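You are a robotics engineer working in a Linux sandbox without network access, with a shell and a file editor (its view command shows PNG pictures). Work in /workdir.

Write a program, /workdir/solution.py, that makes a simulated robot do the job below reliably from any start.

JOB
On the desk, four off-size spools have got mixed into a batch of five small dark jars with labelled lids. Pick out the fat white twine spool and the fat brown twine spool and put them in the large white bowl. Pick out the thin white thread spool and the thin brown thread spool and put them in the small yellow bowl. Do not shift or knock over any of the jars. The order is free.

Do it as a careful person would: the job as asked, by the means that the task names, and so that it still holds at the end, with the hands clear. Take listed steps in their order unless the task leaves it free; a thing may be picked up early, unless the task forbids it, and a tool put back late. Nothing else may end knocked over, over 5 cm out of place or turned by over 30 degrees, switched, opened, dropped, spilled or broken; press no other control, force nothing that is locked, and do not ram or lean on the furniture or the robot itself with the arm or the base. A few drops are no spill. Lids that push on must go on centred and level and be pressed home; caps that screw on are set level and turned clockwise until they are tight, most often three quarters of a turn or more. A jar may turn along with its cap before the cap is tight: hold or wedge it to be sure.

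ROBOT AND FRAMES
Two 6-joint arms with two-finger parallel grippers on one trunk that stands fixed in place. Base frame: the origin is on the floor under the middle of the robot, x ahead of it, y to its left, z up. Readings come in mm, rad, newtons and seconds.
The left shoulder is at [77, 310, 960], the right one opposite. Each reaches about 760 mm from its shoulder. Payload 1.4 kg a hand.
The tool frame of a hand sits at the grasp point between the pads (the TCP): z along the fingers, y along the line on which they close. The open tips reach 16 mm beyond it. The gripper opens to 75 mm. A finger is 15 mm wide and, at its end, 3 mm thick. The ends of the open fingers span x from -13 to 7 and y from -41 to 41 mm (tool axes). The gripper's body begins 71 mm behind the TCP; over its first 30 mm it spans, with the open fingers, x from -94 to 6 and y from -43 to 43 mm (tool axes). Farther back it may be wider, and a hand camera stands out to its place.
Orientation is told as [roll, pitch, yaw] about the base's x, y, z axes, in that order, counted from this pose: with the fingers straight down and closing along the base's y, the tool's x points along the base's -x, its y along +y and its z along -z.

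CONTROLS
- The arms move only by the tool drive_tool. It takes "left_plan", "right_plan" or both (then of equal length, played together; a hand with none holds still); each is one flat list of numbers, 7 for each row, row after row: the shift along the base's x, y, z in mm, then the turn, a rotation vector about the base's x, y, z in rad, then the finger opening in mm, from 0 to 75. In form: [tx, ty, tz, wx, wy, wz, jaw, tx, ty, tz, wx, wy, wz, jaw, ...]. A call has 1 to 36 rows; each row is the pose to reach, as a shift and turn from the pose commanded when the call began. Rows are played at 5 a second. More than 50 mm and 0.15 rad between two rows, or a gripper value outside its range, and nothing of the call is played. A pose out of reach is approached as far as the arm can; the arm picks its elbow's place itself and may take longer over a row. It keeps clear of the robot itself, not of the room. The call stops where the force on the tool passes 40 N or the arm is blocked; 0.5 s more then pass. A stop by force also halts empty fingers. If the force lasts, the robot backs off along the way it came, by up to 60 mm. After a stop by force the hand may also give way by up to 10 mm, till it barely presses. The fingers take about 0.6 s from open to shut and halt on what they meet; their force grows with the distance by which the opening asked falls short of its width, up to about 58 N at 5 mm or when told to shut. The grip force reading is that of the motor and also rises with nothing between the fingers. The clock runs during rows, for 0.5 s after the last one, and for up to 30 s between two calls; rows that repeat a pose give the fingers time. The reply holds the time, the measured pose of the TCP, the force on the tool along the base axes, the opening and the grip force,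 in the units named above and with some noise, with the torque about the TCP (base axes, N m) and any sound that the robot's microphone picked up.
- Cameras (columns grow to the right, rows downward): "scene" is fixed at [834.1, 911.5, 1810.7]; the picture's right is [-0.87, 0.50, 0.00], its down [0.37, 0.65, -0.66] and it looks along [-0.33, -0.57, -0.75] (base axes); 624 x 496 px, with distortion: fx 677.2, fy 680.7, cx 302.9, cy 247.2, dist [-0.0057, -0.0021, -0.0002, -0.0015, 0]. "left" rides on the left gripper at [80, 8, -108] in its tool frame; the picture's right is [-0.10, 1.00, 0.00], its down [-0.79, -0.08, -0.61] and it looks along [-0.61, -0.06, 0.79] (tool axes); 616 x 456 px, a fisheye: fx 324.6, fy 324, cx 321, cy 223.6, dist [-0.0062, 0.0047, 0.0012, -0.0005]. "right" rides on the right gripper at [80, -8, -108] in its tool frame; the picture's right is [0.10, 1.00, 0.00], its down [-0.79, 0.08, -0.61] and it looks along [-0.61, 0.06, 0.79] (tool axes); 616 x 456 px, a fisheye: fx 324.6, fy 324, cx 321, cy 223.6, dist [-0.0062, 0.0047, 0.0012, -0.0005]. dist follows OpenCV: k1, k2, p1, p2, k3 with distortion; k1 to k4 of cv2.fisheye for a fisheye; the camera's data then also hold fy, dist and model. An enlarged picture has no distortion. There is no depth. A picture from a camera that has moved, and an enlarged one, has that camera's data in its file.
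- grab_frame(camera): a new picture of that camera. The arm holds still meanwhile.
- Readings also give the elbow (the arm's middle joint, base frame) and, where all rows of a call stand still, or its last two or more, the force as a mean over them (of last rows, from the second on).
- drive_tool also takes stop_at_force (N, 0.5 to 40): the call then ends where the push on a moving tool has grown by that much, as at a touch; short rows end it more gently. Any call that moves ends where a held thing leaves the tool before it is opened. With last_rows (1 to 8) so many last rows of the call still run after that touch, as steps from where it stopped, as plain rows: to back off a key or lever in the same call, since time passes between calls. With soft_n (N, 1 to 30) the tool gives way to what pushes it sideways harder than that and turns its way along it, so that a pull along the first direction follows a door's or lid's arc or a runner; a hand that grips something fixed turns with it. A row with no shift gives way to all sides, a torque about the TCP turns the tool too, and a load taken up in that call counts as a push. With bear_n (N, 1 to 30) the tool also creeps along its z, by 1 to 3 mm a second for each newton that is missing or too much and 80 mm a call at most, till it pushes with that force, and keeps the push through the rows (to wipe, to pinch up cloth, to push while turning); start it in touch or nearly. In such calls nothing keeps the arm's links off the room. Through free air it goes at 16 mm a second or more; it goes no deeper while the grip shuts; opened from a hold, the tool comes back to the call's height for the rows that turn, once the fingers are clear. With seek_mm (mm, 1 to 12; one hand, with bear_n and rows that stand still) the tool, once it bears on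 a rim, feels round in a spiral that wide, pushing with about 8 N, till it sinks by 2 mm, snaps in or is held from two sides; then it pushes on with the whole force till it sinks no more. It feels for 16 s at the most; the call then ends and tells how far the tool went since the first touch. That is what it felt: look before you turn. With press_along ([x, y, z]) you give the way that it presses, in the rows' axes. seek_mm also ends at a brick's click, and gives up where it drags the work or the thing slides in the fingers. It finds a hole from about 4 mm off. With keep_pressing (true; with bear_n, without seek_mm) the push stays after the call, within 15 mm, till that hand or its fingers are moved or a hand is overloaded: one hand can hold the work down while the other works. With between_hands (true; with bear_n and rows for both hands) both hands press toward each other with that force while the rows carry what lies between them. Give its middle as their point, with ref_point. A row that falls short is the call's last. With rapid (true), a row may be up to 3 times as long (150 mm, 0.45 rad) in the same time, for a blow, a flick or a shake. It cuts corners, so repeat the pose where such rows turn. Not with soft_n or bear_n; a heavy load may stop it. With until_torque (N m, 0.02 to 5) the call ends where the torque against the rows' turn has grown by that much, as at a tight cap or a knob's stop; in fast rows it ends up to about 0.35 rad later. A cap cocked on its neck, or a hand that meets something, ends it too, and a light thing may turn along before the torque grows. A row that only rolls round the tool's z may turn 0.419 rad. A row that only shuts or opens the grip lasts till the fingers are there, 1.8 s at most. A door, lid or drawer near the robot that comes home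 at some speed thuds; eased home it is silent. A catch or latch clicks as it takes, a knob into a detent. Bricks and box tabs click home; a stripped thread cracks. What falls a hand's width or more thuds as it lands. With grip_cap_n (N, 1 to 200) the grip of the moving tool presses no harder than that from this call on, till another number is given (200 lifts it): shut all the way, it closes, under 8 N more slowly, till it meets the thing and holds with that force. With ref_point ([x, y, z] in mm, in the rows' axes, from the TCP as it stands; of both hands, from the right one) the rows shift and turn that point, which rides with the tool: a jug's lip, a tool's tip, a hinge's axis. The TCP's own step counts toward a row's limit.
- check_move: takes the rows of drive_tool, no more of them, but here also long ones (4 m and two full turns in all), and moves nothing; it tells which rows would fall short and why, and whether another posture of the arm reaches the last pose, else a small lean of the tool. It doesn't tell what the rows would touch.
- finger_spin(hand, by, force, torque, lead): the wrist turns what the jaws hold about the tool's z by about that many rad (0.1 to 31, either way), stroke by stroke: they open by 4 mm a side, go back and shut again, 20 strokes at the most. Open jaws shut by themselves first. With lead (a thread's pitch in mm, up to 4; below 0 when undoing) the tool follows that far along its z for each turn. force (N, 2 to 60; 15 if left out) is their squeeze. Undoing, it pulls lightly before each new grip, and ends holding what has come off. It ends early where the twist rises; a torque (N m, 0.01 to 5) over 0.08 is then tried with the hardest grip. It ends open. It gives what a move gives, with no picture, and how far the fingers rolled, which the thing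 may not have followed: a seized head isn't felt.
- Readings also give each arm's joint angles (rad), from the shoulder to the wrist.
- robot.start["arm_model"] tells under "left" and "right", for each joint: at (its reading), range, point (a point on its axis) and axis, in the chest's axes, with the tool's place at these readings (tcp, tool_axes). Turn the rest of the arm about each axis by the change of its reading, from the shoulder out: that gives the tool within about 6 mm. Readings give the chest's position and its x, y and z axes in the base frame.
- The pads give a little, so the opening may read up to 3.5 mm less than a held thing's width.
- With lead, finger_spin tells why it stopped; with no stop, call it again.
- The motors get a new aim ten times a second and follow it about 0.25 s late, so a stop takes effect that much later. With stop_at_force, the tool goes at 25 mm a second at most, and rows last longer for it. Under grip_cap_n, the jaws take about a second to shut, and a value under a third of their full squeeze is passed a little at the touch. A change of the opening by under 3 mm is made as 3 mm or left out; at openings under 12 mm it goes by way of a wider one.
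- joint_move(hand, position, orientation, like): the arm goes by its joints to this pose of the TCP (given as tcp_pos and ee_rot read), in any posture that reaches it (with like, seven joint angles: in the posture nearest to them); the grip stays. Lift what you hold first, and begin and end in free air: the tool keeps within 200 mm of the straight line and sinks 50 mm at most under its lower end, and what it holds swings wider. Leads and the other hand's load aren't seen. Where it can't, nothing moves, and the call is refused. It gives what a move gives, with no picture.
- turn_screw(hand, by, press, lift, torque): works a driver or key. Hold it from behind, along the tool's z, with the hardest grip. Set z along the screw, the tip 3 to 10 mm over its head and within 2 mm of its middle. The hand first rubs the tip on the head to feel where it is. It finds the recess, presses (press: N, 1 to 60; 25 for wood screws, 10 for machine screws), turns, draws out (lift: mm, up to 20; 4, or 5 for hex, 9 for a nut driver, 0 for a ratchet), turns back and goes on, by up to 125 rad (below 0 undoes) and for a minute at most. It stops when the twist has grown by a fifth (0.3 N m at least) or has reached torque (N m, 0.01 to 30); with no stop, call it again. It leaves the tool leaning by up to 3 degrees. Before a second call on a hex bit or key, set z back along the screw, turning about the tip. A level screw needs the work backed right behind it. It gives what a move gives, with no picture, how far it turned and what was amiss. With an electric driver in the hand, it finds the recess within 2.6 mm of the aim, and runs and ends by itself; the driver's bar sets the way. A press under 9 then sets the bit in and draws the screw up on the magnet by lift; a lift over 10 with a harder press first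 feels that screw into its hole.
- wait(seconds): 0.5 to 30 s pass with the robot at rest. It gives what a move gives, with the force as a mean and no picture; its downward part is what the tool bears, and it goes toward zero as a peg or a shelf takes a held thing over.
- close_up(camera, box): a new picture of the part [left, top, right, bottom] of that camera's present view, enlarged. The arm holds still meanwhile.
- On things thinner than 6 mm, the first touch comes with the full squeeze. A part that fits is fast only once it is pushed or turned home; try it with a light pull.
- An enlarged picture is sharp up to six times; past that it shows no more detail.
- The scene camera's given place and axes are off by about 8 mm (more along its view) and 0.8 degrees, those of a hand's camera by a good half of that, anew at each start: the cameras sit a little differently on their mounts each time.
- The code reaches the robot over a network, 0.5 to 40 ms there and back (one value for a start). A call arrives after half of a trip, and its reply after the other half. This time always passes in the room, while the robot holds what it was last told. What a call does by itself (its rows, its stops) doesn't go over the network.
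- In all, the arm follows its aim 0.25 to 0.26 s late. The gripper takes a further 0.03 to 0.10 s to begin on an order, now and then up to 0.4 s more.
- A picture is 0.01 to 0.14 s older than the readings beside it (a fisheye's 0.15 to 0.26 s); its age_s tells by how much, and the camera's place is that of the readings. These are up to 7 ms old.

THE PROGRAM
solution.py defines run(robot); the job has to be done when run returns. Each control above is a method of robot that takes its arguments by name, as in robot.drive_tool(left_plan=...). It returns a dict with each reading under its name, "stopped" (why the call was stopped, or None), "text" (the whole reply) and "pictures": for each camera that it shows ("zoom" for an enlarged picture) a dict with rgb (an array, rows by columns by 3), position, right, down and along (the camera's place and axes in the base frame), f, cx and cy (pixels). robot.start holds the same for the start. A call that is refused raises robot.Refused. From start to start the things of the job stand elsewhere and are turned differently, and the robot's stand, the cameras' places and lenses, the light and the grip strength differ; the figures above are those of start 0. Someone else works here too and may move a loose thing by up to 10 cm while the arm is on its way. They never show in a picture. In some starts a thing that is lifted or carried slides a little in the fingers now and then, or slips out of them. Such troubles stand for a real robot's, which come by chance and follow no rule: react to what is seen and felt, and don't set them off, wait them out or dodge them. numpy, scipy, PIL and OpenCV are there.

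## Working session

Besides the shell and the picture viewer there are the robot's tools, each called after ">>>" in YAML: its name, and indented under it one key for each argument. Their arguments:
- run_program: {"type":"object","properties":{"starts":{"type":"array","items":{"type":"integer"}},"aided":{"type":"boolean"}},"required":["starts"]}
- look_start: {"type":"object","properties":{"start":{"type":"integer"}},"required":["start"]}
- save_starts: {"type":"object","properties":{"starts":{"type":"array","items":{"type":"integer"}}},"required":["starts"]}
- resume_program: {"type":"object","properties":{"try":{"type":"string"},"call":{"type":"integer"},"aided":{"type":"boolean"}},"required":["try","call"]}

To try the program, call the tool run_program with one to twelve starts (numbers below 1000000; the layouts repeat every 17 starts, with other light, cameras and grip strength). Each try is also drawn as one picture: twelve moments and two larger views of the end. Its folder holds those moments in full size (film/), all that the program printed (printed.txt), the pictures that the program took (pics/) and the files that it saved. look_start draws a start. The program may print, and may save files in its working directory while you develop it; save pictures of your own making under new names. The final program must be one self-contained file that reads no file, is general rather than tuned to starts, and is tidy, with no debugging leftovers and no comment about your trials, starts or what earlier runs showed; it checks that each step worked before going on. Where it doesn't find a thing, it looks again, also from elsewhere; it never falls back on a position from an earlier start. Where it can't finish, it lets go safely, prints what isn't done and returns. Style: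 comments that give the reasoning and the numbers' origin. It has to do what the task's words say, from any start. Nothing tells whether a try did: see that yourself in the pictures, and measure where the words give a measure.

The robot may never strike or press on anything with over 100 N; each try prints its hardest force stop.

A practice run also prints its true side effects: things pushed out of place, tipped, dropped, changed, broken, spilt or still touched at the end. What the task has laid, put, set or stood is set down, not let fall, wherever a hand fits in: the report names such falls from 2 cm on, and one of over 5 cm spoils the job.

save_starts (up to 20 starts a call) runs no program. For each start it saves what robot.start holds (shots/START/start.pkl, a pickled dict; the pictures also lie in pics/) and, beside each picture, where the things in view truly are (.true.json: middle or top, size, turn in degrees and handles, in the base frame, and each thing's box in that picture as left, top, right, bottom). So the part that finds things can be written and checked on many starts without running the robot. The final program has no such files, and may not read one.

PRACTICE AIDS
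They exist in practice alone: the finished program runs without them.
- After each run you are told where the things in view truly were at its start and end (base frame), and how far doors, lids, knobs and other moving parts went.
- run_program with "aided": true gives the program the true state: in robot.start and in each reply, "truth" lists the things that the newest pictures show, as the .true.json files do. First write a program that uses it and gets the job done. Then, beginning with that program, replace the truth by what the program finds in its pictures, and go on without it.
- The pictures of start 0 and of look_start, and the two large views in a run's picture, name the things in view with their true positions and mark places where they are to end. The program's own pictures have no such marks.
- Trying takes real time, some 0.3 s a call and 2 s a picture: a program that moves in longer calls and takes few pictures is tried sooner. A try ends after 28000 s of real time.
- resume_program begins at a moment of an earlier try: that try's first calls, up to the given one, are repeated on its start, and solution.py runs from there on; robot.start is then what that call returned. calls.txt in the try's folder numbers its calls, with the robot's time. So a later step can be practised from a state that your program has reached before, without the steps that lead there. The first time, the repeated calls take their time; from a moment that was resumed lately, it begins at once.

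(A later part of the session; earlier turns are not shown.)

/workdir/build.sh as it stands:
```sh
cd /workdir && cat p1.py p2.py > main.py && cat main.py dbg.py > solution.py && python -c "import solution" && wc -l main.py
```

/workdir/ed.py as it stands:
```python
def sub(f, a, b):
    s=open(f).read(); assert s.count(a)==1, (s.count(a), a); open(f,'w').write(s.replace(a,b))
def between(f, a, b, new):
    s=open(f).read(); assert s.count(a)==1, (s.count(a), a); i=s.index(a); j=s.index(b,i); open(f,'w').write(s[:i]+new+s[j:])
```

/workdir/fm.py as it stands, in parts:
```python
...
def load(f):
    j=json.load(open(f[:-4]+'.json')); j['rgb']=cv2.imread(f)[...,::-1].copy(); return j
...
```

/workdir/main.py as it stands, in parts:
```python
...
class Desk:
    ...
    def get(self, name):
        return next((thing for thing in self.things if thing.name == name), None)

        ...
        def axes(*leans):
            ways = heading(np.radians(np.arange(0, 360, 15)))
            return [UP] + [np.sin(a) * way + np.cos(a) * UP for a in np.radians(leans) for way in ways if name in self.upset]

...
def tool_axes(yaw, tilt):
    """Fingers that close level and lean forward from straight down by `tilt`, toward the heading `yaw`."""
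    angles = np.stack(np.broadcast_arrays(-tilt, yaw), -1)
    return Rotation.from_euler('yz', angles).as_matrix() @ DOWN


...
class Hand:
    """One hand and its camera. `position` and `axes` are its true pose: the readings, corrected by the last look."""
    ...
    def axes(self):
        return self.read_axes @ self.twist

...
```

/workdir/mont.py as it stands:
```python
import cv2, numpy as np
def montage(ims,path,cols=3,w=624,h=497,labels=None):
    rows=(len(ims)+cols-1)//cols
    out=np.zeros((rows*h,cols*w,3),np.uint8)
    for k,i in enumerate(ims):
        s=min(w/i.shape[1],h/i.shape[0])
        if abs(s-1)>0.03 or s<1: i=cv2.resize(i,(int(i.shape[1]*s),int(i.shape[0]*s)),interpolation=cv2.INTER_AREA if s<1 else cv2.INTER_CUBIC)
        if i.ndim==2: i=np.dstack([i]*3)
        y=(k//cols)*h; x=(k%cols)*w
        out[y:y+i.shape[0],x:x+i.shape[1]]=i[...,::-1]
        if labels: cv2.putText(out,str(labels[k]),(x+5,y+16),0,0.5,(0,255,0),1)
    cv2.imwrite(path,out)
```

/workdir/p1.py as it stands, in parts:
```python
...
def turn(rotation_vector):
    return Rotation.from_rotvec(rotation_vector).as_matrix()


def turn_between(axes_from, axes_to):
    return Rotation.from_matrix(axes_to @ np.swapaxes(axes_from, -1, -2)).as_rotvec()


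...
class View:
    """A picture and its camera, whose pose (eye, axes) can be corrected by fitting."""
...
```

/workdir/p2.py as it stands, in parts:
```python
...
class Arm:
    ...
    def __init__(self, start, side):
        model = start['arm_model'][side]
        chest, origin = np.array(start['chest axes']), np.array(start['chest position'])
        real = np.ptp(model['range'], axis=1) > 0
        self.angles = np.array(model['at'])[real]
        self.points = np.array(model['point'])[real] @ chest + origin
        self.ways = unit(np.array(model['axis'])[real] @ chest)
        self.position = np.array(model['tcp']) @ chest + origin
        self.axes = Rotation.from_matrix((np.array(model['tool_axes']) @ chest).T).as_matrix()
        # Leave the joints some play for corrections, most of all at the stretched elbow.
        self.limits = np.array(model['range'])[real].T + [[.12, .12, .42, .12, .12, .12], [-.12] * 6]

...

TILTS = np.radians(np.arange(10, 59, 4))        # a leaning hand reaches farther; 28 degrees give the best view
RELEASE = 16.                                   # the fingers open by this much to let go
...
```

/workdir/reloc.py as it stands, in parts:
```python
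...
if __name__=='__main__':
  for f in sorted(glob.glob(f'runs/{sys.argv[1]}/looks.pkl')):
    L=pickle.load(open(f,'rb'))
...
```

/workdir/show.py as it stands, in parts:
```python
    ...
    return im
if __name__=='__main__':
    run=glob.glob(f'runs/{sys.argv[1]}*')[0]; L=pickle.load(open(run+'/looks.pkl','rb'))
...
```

```bash
cd /workdir && sed -n '106,116p' runs/011_start15/calls.txt | cut -c1-260; sed -n '128,133p' runs/011_start15/verbose.txt | cut -c1-220; python show.py 011_start15 34,35,36,37
```

```text
106 212.3 s drive_tool
107 212.3 s grab_frame
108 216.7 s drive_tool
109 216.7 s grab_frame
110 221.7 s drive_tool
111 221.7 s grab_frame
112 228.1 s drive_tool
113 228.1 s grab_frame
114 232.5 s drive_tool
115 233.6 s drive_tool
116 239.1 s drive_tool
  #108 r move by [-6.2, -8.0, -25.2] to [598.6, -64.4, 918.0] err [-1.3, 1.5, 7.6] rot [0.3, -1.1, -0.1] lead -11.1 w 50.4 F [-4.2, -1.3, 3.2]  
  #109 L35 look ok=True cam [-6.8, -1.1, -9.7] [-0.8, 1.1, -0.2] wbo31 ybo37 j76 j47 j68 j59 j49 wth64 wtw20 btw16 bth36  3.3s
  #110 r move by [8.6, 0.2, -22.6] to [598.4, -64.8, 890.2] err [-2.5, 1.0, -3.8] rot [-0.4, 0.5, 0.1] lead -7.3 w 50.4 F [-2.1, -0.5, 0.7]  
  #111 L36 look ok=True cam [-0.6, 3.4, -18.8] [-2.1, 1.6, -0.2] wbo18 ybo28 j25 j9 j9 j18 j5 wth54 wtw10 btw0 bth34  4.9s
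  #112 r move by [4.6, -2.3, 0.0] to [598.7, -64.9, 862.1] err [-7.8, -4.2, -24.8] rot [-1.6, 3.1, -0.2] lead 17.5 w 50.4 F [16.1, 7.3, -0.7]  
  #113 L37 look ok=False cam [0.0, 0.0, 0.0] [0.0, -0.0, -0.0] wbo1 ybo-0 j1 j-1 j-2 j-0 j0 wth-0 wtw1 btw0 bth0  3.5s
```

View /workdir/tmp/m.png

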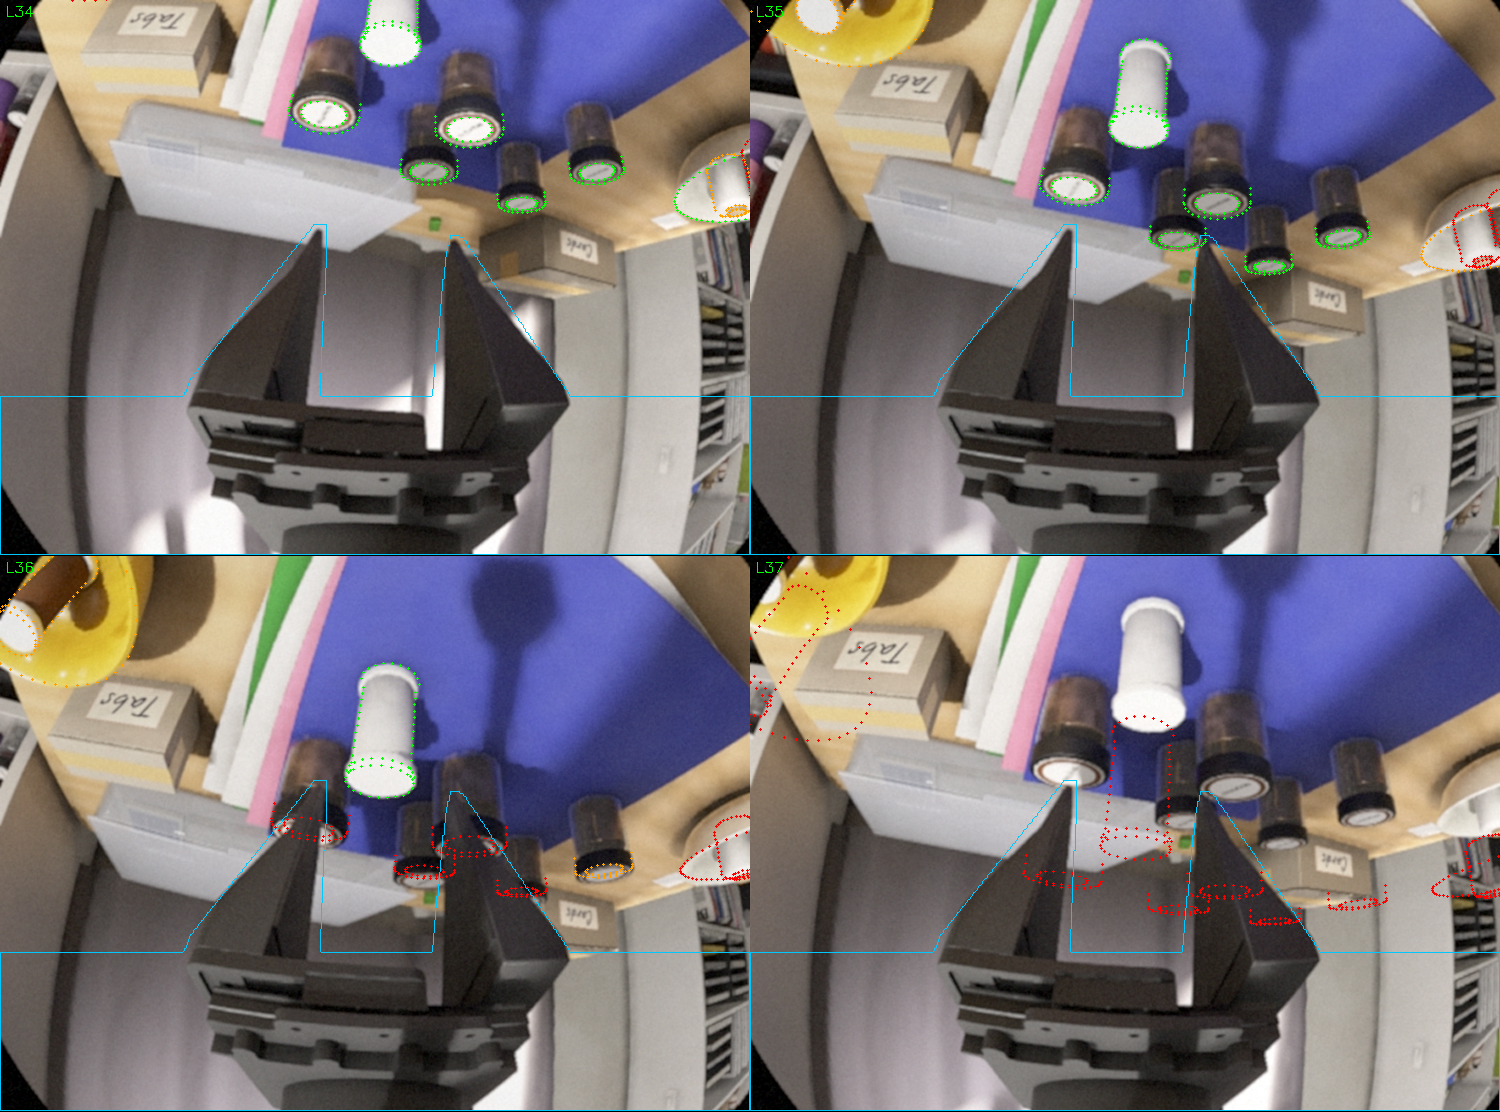

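```bash
cd /workdir && python - <<'E'
from show import *
L=pickle.load(open('runs/011_start15/looks.pkl','rb'))
for i in (32,33,34,35,36,37,42,43,44,45):
    l=L[i]; v=View(l['pic'])
    print(i,l['n'],'read cam',v.eye.round(1),'assumed-read',(l['pose0'][0]-v.eye).round(1),np.degrees(turn_between(v.axes,l['pose0'][1])).round(1),'fitted-read',(l['pose'][0]-v.eye).round(1),np.degrees(turn_between(v.axes,l['pose'][1])).round(1),'age',l['pic'].get('age_s'))
E
ls runs/011_start15; head -c 600 runs/011_start15/printed.txt
```

```text
32 100 read cam [ 482.8 -253.4  852.5] assumed-read [-10.   -2.6   1.8] [ 1.5 -4.6  0. ] fitted-read [-9.7 -3.3  3. ] [ 1.3 -4.1 -0.2] age 0.19
33 104 read cam [ 479.2 -253.7  915.2] assumed-read [-10.5  -3.2   3.4] [ 1.2 -4.1 -0.3] fitted-read [-9.6 -2.5  3.6] [ 1.1 -3.7 -0.3] age 0.192
34 107 read cam [ 488.3 -117.   965.4] assumed-read [-7.8 -6.   1.6] [ 2.2 -3.2 -0.2] fitted-read [-7.3 -2.  10.2] [ 3.9 -6.   0.2] age 0.195
35 109 read cam [ 484.  -120.8  957.9] assumed-read [-8.5 -2.4 10.7] [ 3.7 -6.   0.1] fitted-read [-15.2  -3.5   1. ] [ 3.  -4.9 -0.1] age 0.218
36 111 read cam [ 490.7 -120.2  931.5] assumed-read [-14.9  -3.8   2.2] [ 3.1 -5.1  0. ] fitted-read [-15.6  -0.4 -16.6] [ 1.  -3.5 -0.1] age 0.213
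37 113 read cam [ 488.4 -127.7  909.4] assumed-read [-15.6   0.1 -18.1] [ 1.  -3.4 -0.3] fitted-read [-15.6   0.1 -18.1] [ 1.  -3.4 -0.3] age 0.198
42 123 read cam [ 480.6 -120.9  954.2] assumed-read [-8.5 -2.6 -3. ] [ 2.2 -3.5 -0.2] fitted-read [-14.7  -3.    0.9] [ 2.5 -3.5  0.3] age 0.217
43 125 read cam [ 492.9 -125.8  927.6] assumed-read [-14.4  -2.5   1. ] [ 2.4 -3.5  0.3] fitted-read [-14.3  -2.4   1.3] [ 2.3 -3.6  0.2] age 0.216
44 127 read cam [ 491.8 -125.1  904.3] assumed-read [-14.4  -2.4   0.9] [ 2.4 -3.5  0.3] fitted-read [-13.3  -2.7   1.3] [ 2.3 -3.6  0.1] age 0.192
45 129 read cam [ 489.4 -123.5  902.9] assumed-read [-13.6  -3.2   1.7] [ 2.2 -3.6  0.2] fitted-read [-13.   -4.1   1.7] [ 2.2 -3.6 -0.1] age 0.216
calls.txt
film
film.png
looks.pkl
pics
printed.txt
solution.py
verbose.txt
Looking again, as the right camera does not show what the map holds.
Done: all four spools have been seen in their bowls.
calls 159 looks 58 real 1040s cpu 160s {'drive_tool': 741, 'grab_frame': 54, 'close_up': 34}
```

```bash
cd /workdir && cat > solution.py <<'E'
import time, numpy as np
def run(robot):
    def show(r): print(r.get('t'), r.get('right_tcp_pos'), r.get('right_ee_rot'), r.get('right_joint angles'), r.get('right_force'), r.get('right_elbow'))
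    show(robot.start)
    for i in range(10):
        time.sleep(.08); r = robot.grab_frame(camera='right')
        if 'right_tcp_pos' in r: show(r)
        else: print(r.get('t'), r['pictures']['right']['position'])
    for i in range(4): show(robot.wait(seconds=1.13))
E
```

```text
(no output)
```

>>> resume_program:
  try: "011_start15"
  call: 112
  aided: true

```text
start 15: the program ran to its end; ended at 236 s after 14 calls; force stops 0; side effects: none; picture: runs/012_start15/film.png
truly, at the start (base frame, mm): twine spool middle [501.0, 110.0, 822.0], turned 0.0 degrees; bowl middle [529.0, 323.0, 786.0], turned 86.0 degrees; twine spool middle [519.0, 8.0, 822.0], turned 57.0 degrees; thread spool middle [512.0, -84.0, 817.0], turned 88.0 degrees; glazed bowl middle [580.0, -232.0, 786.0], turned -98.0 degrees; thread spool middle [591.0, -62.0, 817.0], turned -113.0 degrees; sequin jar middle [628.0, 10.0, 816.0], turned -8.0 degrees; sequin jar middle [610.0, 115.0, 816.0], turned 0.0 degrees; pocket folder middle [635.0, 25.0, 788.0], turned -83.0 degrees; sequin jar middle [660.0, -70.0, 816.0], turned 0.0 degrees; pocket folder middle [640.0, 15.0, 782.0], turned -87.0 degrees; pocket folder middle [630.0, 0.0, 776.0], turned -91.0 degrees; glitter jar middle [690.0, 115.0, 816.0], turned 0.0 degrees; pocket folder middle [640.0, -5.0, 770.0], turned -85.0 degrees; pocket folder middle [645.0, -15.0, 764.0], turned -93.0 degrees; bead jar middle [690.0, 20.0, 816.0], turned 0.0 degrees
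truly, at the end (base frame, mm): twine spool middle [554.0, 325.0, 798.0], turned 25.0 degrees; bowl middle [529.0, 323.0, 786.0], turned 86.0 degrees; twine spool middle [504.0, 310.0, 800.0], turned 91.0 degrees; thread spool middle [594.0, -232.0, 793.0], turned 71.0 degrees; glazed bowl middle [580.0, -232.0, 786.0], turned -98.0 degrees; thread spool middle [591.0, -62.0, 817.0], turned -113.0 degrees; sequin jar middle [628.0, 10.0, 816.0], turned -8.0 degrees; sequin jar middle [660.0, -70.0, 816.0], turned 0.0 degrees; pocket folder middle [630.0, 0.0, 776.0], turned -91.0 degrees; pocket folder middle [640.0, -5.0, 770.0], turned -85.0 degrees; pocket folder middle [645.0, -15.0, 764.0], turned -93.0 degrees; pocket folder middle [640.0, 15.0, 782.0], turned -87.0 degrees; pocket folder middle [635.0, 25.0, 788.0], turned -83.0 degrees; bead jar middle [690.0, 20.0, 816.0], turned 0.0 degrees; tab box middle [700.0, -195.0, 787.0], turned -80.0 degrees; sequin jar middle [610.0, 115.0, 816.0], turned 0.0 degrees
truly, parts that move: floor lamp power button slides from 0 (shut) to 2 (open) mm: -0 at the start, -0 to -0 on the way, -0 at the end; floor lamp neck turns from -100 (shut) to 0 (open) degrees: -0 at the start, -0 to -0 on the way, -0 at the end
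228.1 [594.4, -71.9, 849.5] [0.005, -0.47, 0.414] [0.401, 1.138, 0.0, 0.62, 0.915, 1.559, -0.012] [16.0, 6.9, -0.5] [298.9, -199.0, 1071.1]
None [ 488.7 -127.5  912.7]
None [ 490.7 -126.5  914.3]
None [ 491.1 -126.4  914.3]
None [ 491.5 -126.3  913.4]
None [ 491.6 -126.2  913.1]
None [ 491.7 -126.   913.1]
None [ 491.9 -126.   913. ]
None [ 491.9 -126.   913.1]
None [ 492.  -125.9  913.1]
None [ 491.9 -126.   913. ]
230.8 [597.9, -70.6, 855.4] [0.006, -0.49, 0.414] [0.401, 1.127, 0.0, 0.625, 0.899, 1.559, -0.012] [11.7, 5.8, 0.9] [298.0, -198.9, 1073.0]
232.4 [597.9, -70.7, 855.5] [0.006, -0.49, 0.414] [0.401, 1.127, 0.0, 0.627, 0.899, 1.559, -0.012] [11.9, 5.4, 0.1] [298.0, -198.9, 1073.0]
234.0 [597.8, -70.8, 855.5] [0.006, -0.49, 0.414] [0.401, 1.126, 0.0, 0.627, 0.899, 1.559, -0.012] [11.3, 5.0, 1.1] [298.0, -198.9, 1073.0]
235.6 [597.8, -70.8, 855.6] [0.006, -0.49, 0.414] [0.401, 1.126, 0.0, 0.627, 0.899, 1.559, -0.012] [11.1, 4.9, 0.6] [298.0, -199.0, 1074.0]
```

```bash
cd /workdir && python - <<'E'
from show import *
L=pickle.load(open('runs/011_start15/looks.pkl','rb'))
G=tool_axes(np.radians(23.7),np.radians(34.))
mv=[(list(s),turn_between(L[i]['axes'],G).round(4).tolist()) for i,s in ((34,(-6.2,-8,-25.2)),(35,(8.6,.2,-22.6)),(36,(4.6,-2.3,0)))]
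print(mv)
open('solution.py','w').write(f'''import time, numpy as np
def run(robot):
    def show(r): print(r.get('t'), r.get('right_tcp_pos'), r.get('right_ee_rot'), r.get('right_joint angles'), r.get('right_force'))
    def watch():
        out=[]
        for i in range(5):
            out.append(np.round(robot.grab_frame(camera='right')['pictures']['right']['position'],1).tolist()); time.sleep(.15)
        print('   ',out); time.sleep(2)
    print(robot.start['text'][:900]); watch()
    for shift,spin in {mv}:
        count = int(min(max(np.linalg.norm(shift) / 10, np.linalg.norm(spin) / .08) + 1, 34))
        part = np.minimum(np.arange(1, count + 3) / count, 1)
        rows = np.insert(np.outer(part * part * (3 - 2 * part), np.r_[shift, spin]), 6, 50.6, 1)
        r=robot.drive_tool(right_plan=rows.ravel().tolist()); show(r); print('   ',[l for l in r['text'].split(chr(10)) if not l.startswith(('left','right','chest','t:'))]); watch()
''')
E
python -c "
import pickle; s=pickle.load(open('/workdir/shots/15/start.pkl','rb')); print(s['arm_model']['right']['range'])"
```

```text
[([-6.2, -8, -25.2], [-0.0471, 0.0854, -0.0045]), ([8.6, 0.2, -22.6], [0.0086, 0.0015, 0.0046]), ([4.6, -2.3, 0], [0.0441, -0.037, 0.0008])]
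[[-2.58309, 3.01942], [-1.53589, 2.05949], [0.0, 0.0], [0.03491, 3.05433], [-1.53589, 1.53589], [0.03491, 3.10669], [-2.05949, 2.05949]]
```

>>> resume_program:
  try: "011_start15"
  call: 106
  aided: true

```text
start 15: the program ran to its end; ended at 225 s after 23 calls; force stops 0; side effects: none; picture: runs/013_start15/film.png
truly, at the start (base frame, mm): twine spool middle [501.0, 110.0, 822.0], turned 0.0 degrees; bowl middle [529.0, 323.0, 786.0], turned 86.0 degrees; twine spool middle [519.0, 8.0, 822.0], turned 57.0 degrees; thread spool middle [512.0, -84.0, 817.0], turned 88.0 degrees; glazed bowl middle [580.0, -232.0, 786.0], turned -98.0 degrees; thread spool middle [591.0, -62.0, 817.0], turned -113.0 degrees; sequin jar middle [628.0, 10.0, 816.0], turned -8.0 degrees; sequin jar middle [610.0, 115.0, 816.0], turned 0.0 degrees; pocket folder middle [635.0, 25.0, 788.0], turned -83.0 degrees; sequin jar middle [660.0, -70.0, 816.0], turned 0.0 degrees; pocket folder middle [640.0, 15.0, 782.0], turned -87.0 degrees; pocket folder middle [630.0, 0.0, 776.0], turned -91.0 degrees; glitter jar middle [690.0, 115.0, 816.0], turned 0.0 degrees; pocket folder middle [640.0, -5.0, 770.0], turned -85.0 degrees; pocket folder middle [645.0, -15.0, 764.0], turned -93.0 degrees; bead jar middle [690.0, 20.0, 816.0], turned 0.0 degrees
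truly, at the end (base frame, mm): twine spool middle [554.0, 325.0, 798.0], turned 25.0 degrees; bowl middle [529.0, 323.0, 786.0], turned 86.0 degrees; twine spool middle [504.0, 310.0, 800.0], turned 91.0 degrees; thread spool middle [594.0, -232.0, 793.0], turned 71.0 degrees; glazed bowl middle [580.0, -232.0, 786.0], turned -98.0 degrees; thread spool middle [591.0, -62.0, 817.0], turned -113.0 degrees; sequin jar middle [628.0, 10.0, 816.0], turned -8.0 degrees; sequin jar middle [660.0, -70.0, 816.0], turned 0.0 degrees; pocket folder middle [630.0, 0.0, 776.0], turned -91.0 degrees; pocket folder middle [640.0, -5.0, 770.0], turned -85.0 degrees; pocket folder middle [645.0, -15.0, 764.0], turned -93.0 degrees; pocket folder middle [640.0, 15.0, 782.0], turned -87.0 degrees; pocket folder middle [635.0, 25.0, 788.0], turned -83.0 degrees; bead jar middle [690.0, 20.0, 816.0], turned 0.0 degrees; tab box middle [700.0, -195.0, 787.0], turned -80.0 degrees; sequin jar middle [610.0, 115.0, 816.0], turned 0.0 degrees
truly, parts that move: floor lamp power button slides from 0 (shut) to 2 (open) mm: -0 at the start, -0 to -0 on the way, -0 at the end; floor lamp neck turns from -100 (shut) to 0 (open) degrees: -0 at the start, -0 to -0 on the way, -0 at the end
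t: 212.3
left_tcp_pos: [230.4, 482.0, 1017.0]
left_ee_rot: [-0.009, -0.035, 0.829]
left_force: [-1.0, -1.3, -1.3]
left_mean force: [-0.96, -1.28, -0.58]
left_moment: [0.01, -0.04, 0.03]
left_gripper_width: 63.0
left_grip_force: 0.1
left_joint angles: [-0.824, 0.058, 0.0, 1.614, 1.435, 1.562, 0.005]
left_elbow: [84.0, 326.1, 1224.1]
right_tcp_pos: [599.0, -60.1, 918.2]
right_ee_rot: [-0.012, -0.566, 0.422]
right_force: [6.0, 1.9, 2.0]
right_mean force: [1.59, 0.39, 0.27]
right_moment: [0.01, 0.03, 0.03]
right_gripper_width: 50.4
right_grip_force: 0.2
right_joint angles: [0.422, 1.084, 0.0, 0.482, 1.011, 1.583, 0.0]
right_elbow: [290.9, -196.0, 1083.1]
right joints allow a turn about the tool's z of: [2.094, -2.094]
chest position: [-0.1, -0.2, 959.9]
chest axes: [[1.0, 0.0, 0.0], [0.0, 1.0, 0.0], [0.0, 0.0, 1.0]]
    [[488.2, -117.1, 965.5], [488.7, -116.8, 966.1], [488.5, -116.8, 965.8], [487.7, -117.3, 964.4], [487.7, -117.3, 964.4]]
216.3 [586.0, -68.0, 880.6] [-0.021, -0.443, 0.424] [0.422, 1.232, 0.0, 0.3, 1.166, 1.592, -0.002] [4.2, 2.2, -1.7]
    []
    [[480.8, -121.2, 941.8], [480.2, -121.5, 939.1], [482.0, -120.5, 942.8], [482.9, -120.3, 943.2], [482.8, -120.4, 943.1]]
220.7 [600.4, -63.4, 882.0] [-0.016, -0.504, 0.428] [0.417, 1.225, 0.0, 0.326, 1.084, 1.581, -0.009] [-6.1, -1.9, 0.4]
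    []
    [[492.6, -118.8, 936.7], [492.6, -118.8, 936.7], [492.6, -118.8, 936.7], [492.7, -118.8, 936.7], [492.7, -118.8, 936.7]]
224.7 [608.0, -65.0, 887.8] [0.009, -0.572, 0.412] [0.401, 1.075, 0.0, 0.623, 0.869, 1.557, -0.009] [-14.1, -4.6, -2.6]
    []
    [[497.4, -122.6, 934.2], [497.7, -122.5, 932.6], [496.4, -123.2, 932.3], [497.0, -123.0, 934.3], [496.4, -123.2, 928.8]]
```

```bash
cd /workdir
cat > elbow.py <<'E'
from show import *
import re
def ik(arm,position,axes):
    self=arm; angles=np.tile(self.angles,(len(position),1)); lim=self.limits+[[-.12,-.12,-1,-.12,-.12,-.12],[.12]*6]; lim[0,2]=.035
    for _ in range(80):
        spin, shift, joints = np.eye(3), np.zeros(3), []
        for point, way, change in zip(self.points, self.ways, (angles - self.angles).T):
            joints.append((spin @ point + shift, spin @ way + 0 * position)); spin = spin @ turn(np.outer(change, way)); shift = joints[-1][0] - spin @ point
        tcp = spin @ self.position + shift
        miss = np.hstack([position - tcp, 200 * turn_between(spin @ self.axes, axes)])
        slopes = np.stack([np.hstack([np.cross(way, tcp - point), 200 * way]) for point, way in joints], 1)
        step = np.linalg.solve(slopes @ np.swapaxes(slopes, 1, 2) + 30 * np.eye(6), slopes @ miss[..., None])[..., 0]
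        angles = np.clip(angles + step / np.maximum(abs(step).max(1, keepdims=True) / .3, 1), *lim)
    return angles
if __name__=='__main__':
  start=pickle.load(open('shots/15/start.pkl','rb')); R=[]
  for f in sorted(glob.glob(f'runs/{sys.argv[1]}/looks.pkl')):
    L=pickle.load(open(f,'rb'))
    for side in ('left','right'):
        h=Hand(type('R',(),dict(start=start)),side,None); S=[(i,l) for i,l in enumerate(L) if l.get('side')==side]
        V=[View(l['pic']) for i,l in S]; ax=np.array([v.axes@h.mount[1].T for v in V]); pos=np.array([v.eye-a@h.mount[0] for v,a in zip(V,ax)])
        A=ik(h.arm,pos,ax)
        for k,((i,l),a) in enumerate(zip(S,A)):
            if k and np.linalg.norm(pos[k]-pos[k-1])<70: R.append((a[2],np.linalg.norm(l['pose'][0]-l['pose0'][0]),np.degrees(np.linalg.norm(turn_between(l['pose'][1],l['pose0'][1]))),f[5:-10],i))
  a=np.array([r[:3] for r in R])
  for lo,hi in ((0,.4),(.4,.5),(.5,.6),(.6,.7),(.7,.8),(.8,.9),(.9,1.1),(1.1,1.5),(1.5,3)):
    m=(a[:,0]>=lo)&(a[:,0]<hi)
    if m.any(): print(lo,hi,m.sum(),'shift',np.percentile(a[m,1],[50,90,100]).round(1),'deg',np.percentile(a[m,2],[50,90,100]).round(1))
  for r in sorted(R,key=lambda r:-r[1])[:10]: print(np.round(r[:3],2),r[3:])
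E
python elbow.py '01[01]*'
```

```text
0 0.4 2 shift [15.5 18.4 19.2] deg [2.  2.5 2.6]
0.5 0.6 1 shift [3.1 3.1 3.1] deg [1.6 1.6 1.6]
0.6 0.7 6 shift [0.9 3.7 6.2] deg [0.2 1.1 1.9]
0.7 0.8 17 shift [1.6 3.4 6.1] deg [0.2 1.2 1.9]
0.8 0.9 32 shift [0.9 1.8 9. ] deg [0.2 0.3 3.1]
0.9 1.1 127 shift [0.9 1.8 5.9] deg [0.2 0.4 2.8]
1.1 1.5 178 shift [0.9 1.9 7.5] deg [0.2 0.4 3.9]
1.5 3 359 shift [1.2 3.5 9.7] deg [0.3 0.8 5.8]
[ 0.33 19.15  2.65] ('011_start15', 36)
[ 0.3  11.85  1.33] ('011_start15', 35)
[1.61 9.74 2.01] ('010_start1', 56)
[0.82 8.97 3.09] ('010_start5', 48)
[1.73 7.55 1.53] ('011_start16', 45)
[1.4  7.46 2.47] ('010_start5', 43)
[1.7  7.41 1.57] ('010_start7', 48)
[1.75 7.28 1.22] ('011_start101', 48)
[2.08 7.22 5.77] ('010_start1', 55)
[2.15 6.99 2.47] ('011_start104', 31)
```

```bash
cd /workdir && python - <<'E'
from ed import *
sub('p2.py', """        # Leave the joints some play for corrections, most of all at the stretched elbow.
        self.limits = np.array(model['range'])[real].T + [[.12, .12, .42, .12, .12, .12], [-.12] * 6]""",
"""        # Leave the joints some play for corrections. The elbow needs more: bent by under 0.5 rad, the arm shakes.
        self.limits = np.array(model['range'])[real].T + [[.12, .12, .62, .12, .12, .12], [-.12] * 6]""")
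sub('p2.py', "TILTS = np.radians(np.arange(10, 59, 4))", "TILTS = np.radians(np.arange(10, 63, 4))")
E
./build.sh; cat lay.py | tail -22; python lay.py 2>&1 | cut -c1-190
```

```text
1271 main.py
    def uniq(name):
        out=[]
        for t in T:
            if name in t['name'] and (name!='bowl' or t['name']=='bowl') and not any(np.linalg.norm(np.subtract(t['centre'],c))<3 for c in out): out.append(t['centre'])
        return out
    tw,th,J=uniq('twine'),uniq('thread'),uniq('jar')
    for o in((189,-90),(189,5),(109,5),(159,-180)):
        c=[tw[0][0]+o[0],tw[0][1]+o[1],816]
        if not any(np.linalg.norm(np.subtract(c,j))<3 for j in J): J.append(c)
    d.things=[Thing('white bowl',uniq('bowl')[0]),Thing('yellow bowl',uniq('glazed bowl')[0]),Thing('white twine spool',tw[0]),Thing('brown twine spool',tw[1]),Thing('brown thread spool',th[0]),Thing('white thread spool',th[1])]+[Thing('jar',j) for j in J]
    d.folder=np.add(tw[0][:2],(134,-85)),turn(np.radians(7)*UP).T[:2,:2]
    return job
def desc(h,s,g): return g and f"t{np.degrees(np.arccos(-g.axes[2,2])):.0f} s{np.degrees(np.arctan2(g.axes[1,2],g.axes[0,2])-h.arm.bearing(s.middle)):.0f} r{g.room:.0f} m{g.merit:.0f}"
if __name__=='__main__':
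  for n in range(17):
    job=layout(n); d=job.desk; out=[]
    for name in sorted(BOWL_FOR,key=job.urgency):
        s=d.get(name); b=d.get(BOWL_FOR[name]); h=job.hand_for(b); g=plan_grasp(h,s,b); o=desc(h,s,g)
        if g is None or g.merit<29.5:
            h2=[x for x in job.hands if x is not h][0]; o=f'{o} / {desc(h2,s,plan_grasp(h2,s,None))}'
        out.append(o); d.things=d.others(s)
    print(n,len(d.things)-2,' | '.join(map(str,out)))
0 5 t38 s-6 r12 m30 | t38 s0 r12 m31 | t30 s0 r12 m32 | t30 s0 r12 m32
1 5 t30 s-12 r12 m31 | t30 s0 r12 m32 | t30 s-12 r12 m31 | t34 s0 r12 m31
2 5 t30 s0 r12 m32 | t34 s-12 r12 m30 | t30 s0 r12 m32 | t30 s0 r12 m32
3 5 t30 s-24 r12 m30 | t30 s0 r12 m32 | t30 s0 r12 m32 | t30 s-0 r12 m32
4 5 t30 s0 r12 m32 | t42 s-18 r12 m29 / t30 s0 r12 m32 | t30 s-0 r12 m32 | t38 s-6 r12 m30
5 5 t30 s0 r12 m32 | t38 s0 r12 m31 | t30 s0 r12 m32 | t30 s0 r12 m32
6 5 t30 s0 r12 m32 | t38 s0 r12 m31 | t30 s0 r12 m32 | t42 s0 r12 m30
7 5 t30 s0 r12 m32 | t34 s0 r12 m31 | t30 s0 r12 m32 | t30 s-6 r12 m31
8 5 t30 s0 r12 m32 | t38 s0 r12 m31 | t30 s0 r12 m32 | t30 s0 r12 m32
9 5 t30 s0 r12 m32 | t30 s-0 r12 m32 | t30 s-6 r12 m31 | t30 s0 r12 m32
10 5 t42 s-0 r12 m30 | t42 s0 r12 m30 | t30 s0 r12 m32 | t30 s0 r12 m32
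11 5 t30 s0 r12 m32 | t34 s0 r12 m31 | t30 s0 r12 m32 | t30 s0 r12 m32
12 5 t30 s0 r12 m32 | t50 s-12 r12 m29 / t34 s-0 r12 m31 | t30 s0 r12 m32 | t30 s0 r12 m32
13 5 t34 s-18 r12 m30 | t34 s0 r12 m31 | t30 s-0 r12 m32 | t58 s-18 r12 m28 / t50 s30 r12 m28
14 5 t30 s0 r12 m32 | t42 s0 r12 m30 | t30 s0 r12 m32 | t34 s0 r12 m31
15 5 t30 s0 r12 m32 | t30 s0 r12 m32 | t30 s0 r12 m32 | t34 s0 r12 m31
16 5 t30 s0 r12 m32 | t30 s0 r12 m32 | t30 s0 r12 m32 | t30 s0 r12 m32
```

```bash
cd /workdir && ls && cat build.sh && wc -l p1.py p2.py dbg.py
```

```text
build.sh
collect1.py
collect2.py
data.py
data2.py
dbg.py
ed.py
elbow.py
fm.py
held.py
kin.py
lay.py
main.py
mont.py
p1.py
p2.py
pair.py
pics
reloc.py
runs
shots
show.py
solution.py
start0
t1.py
t10.py
t11.py
t12.py
t13.py
t14.py
t15.py
t16.py
t17.py
t2.py
t3.py
t4.py
t5.py
t6.py
t7.py
t8.py
t9.py
tmp
tr.py
v.sh
v2.sh
vis.py
cd /workdir && cat p1.py p2.py > main.py && cat main.py dbg.py > solution.py && python -c "import solution" && wc -l main.py
  457 p1.py
  814 p2.py
   72 dbg.py
 1343 total
```

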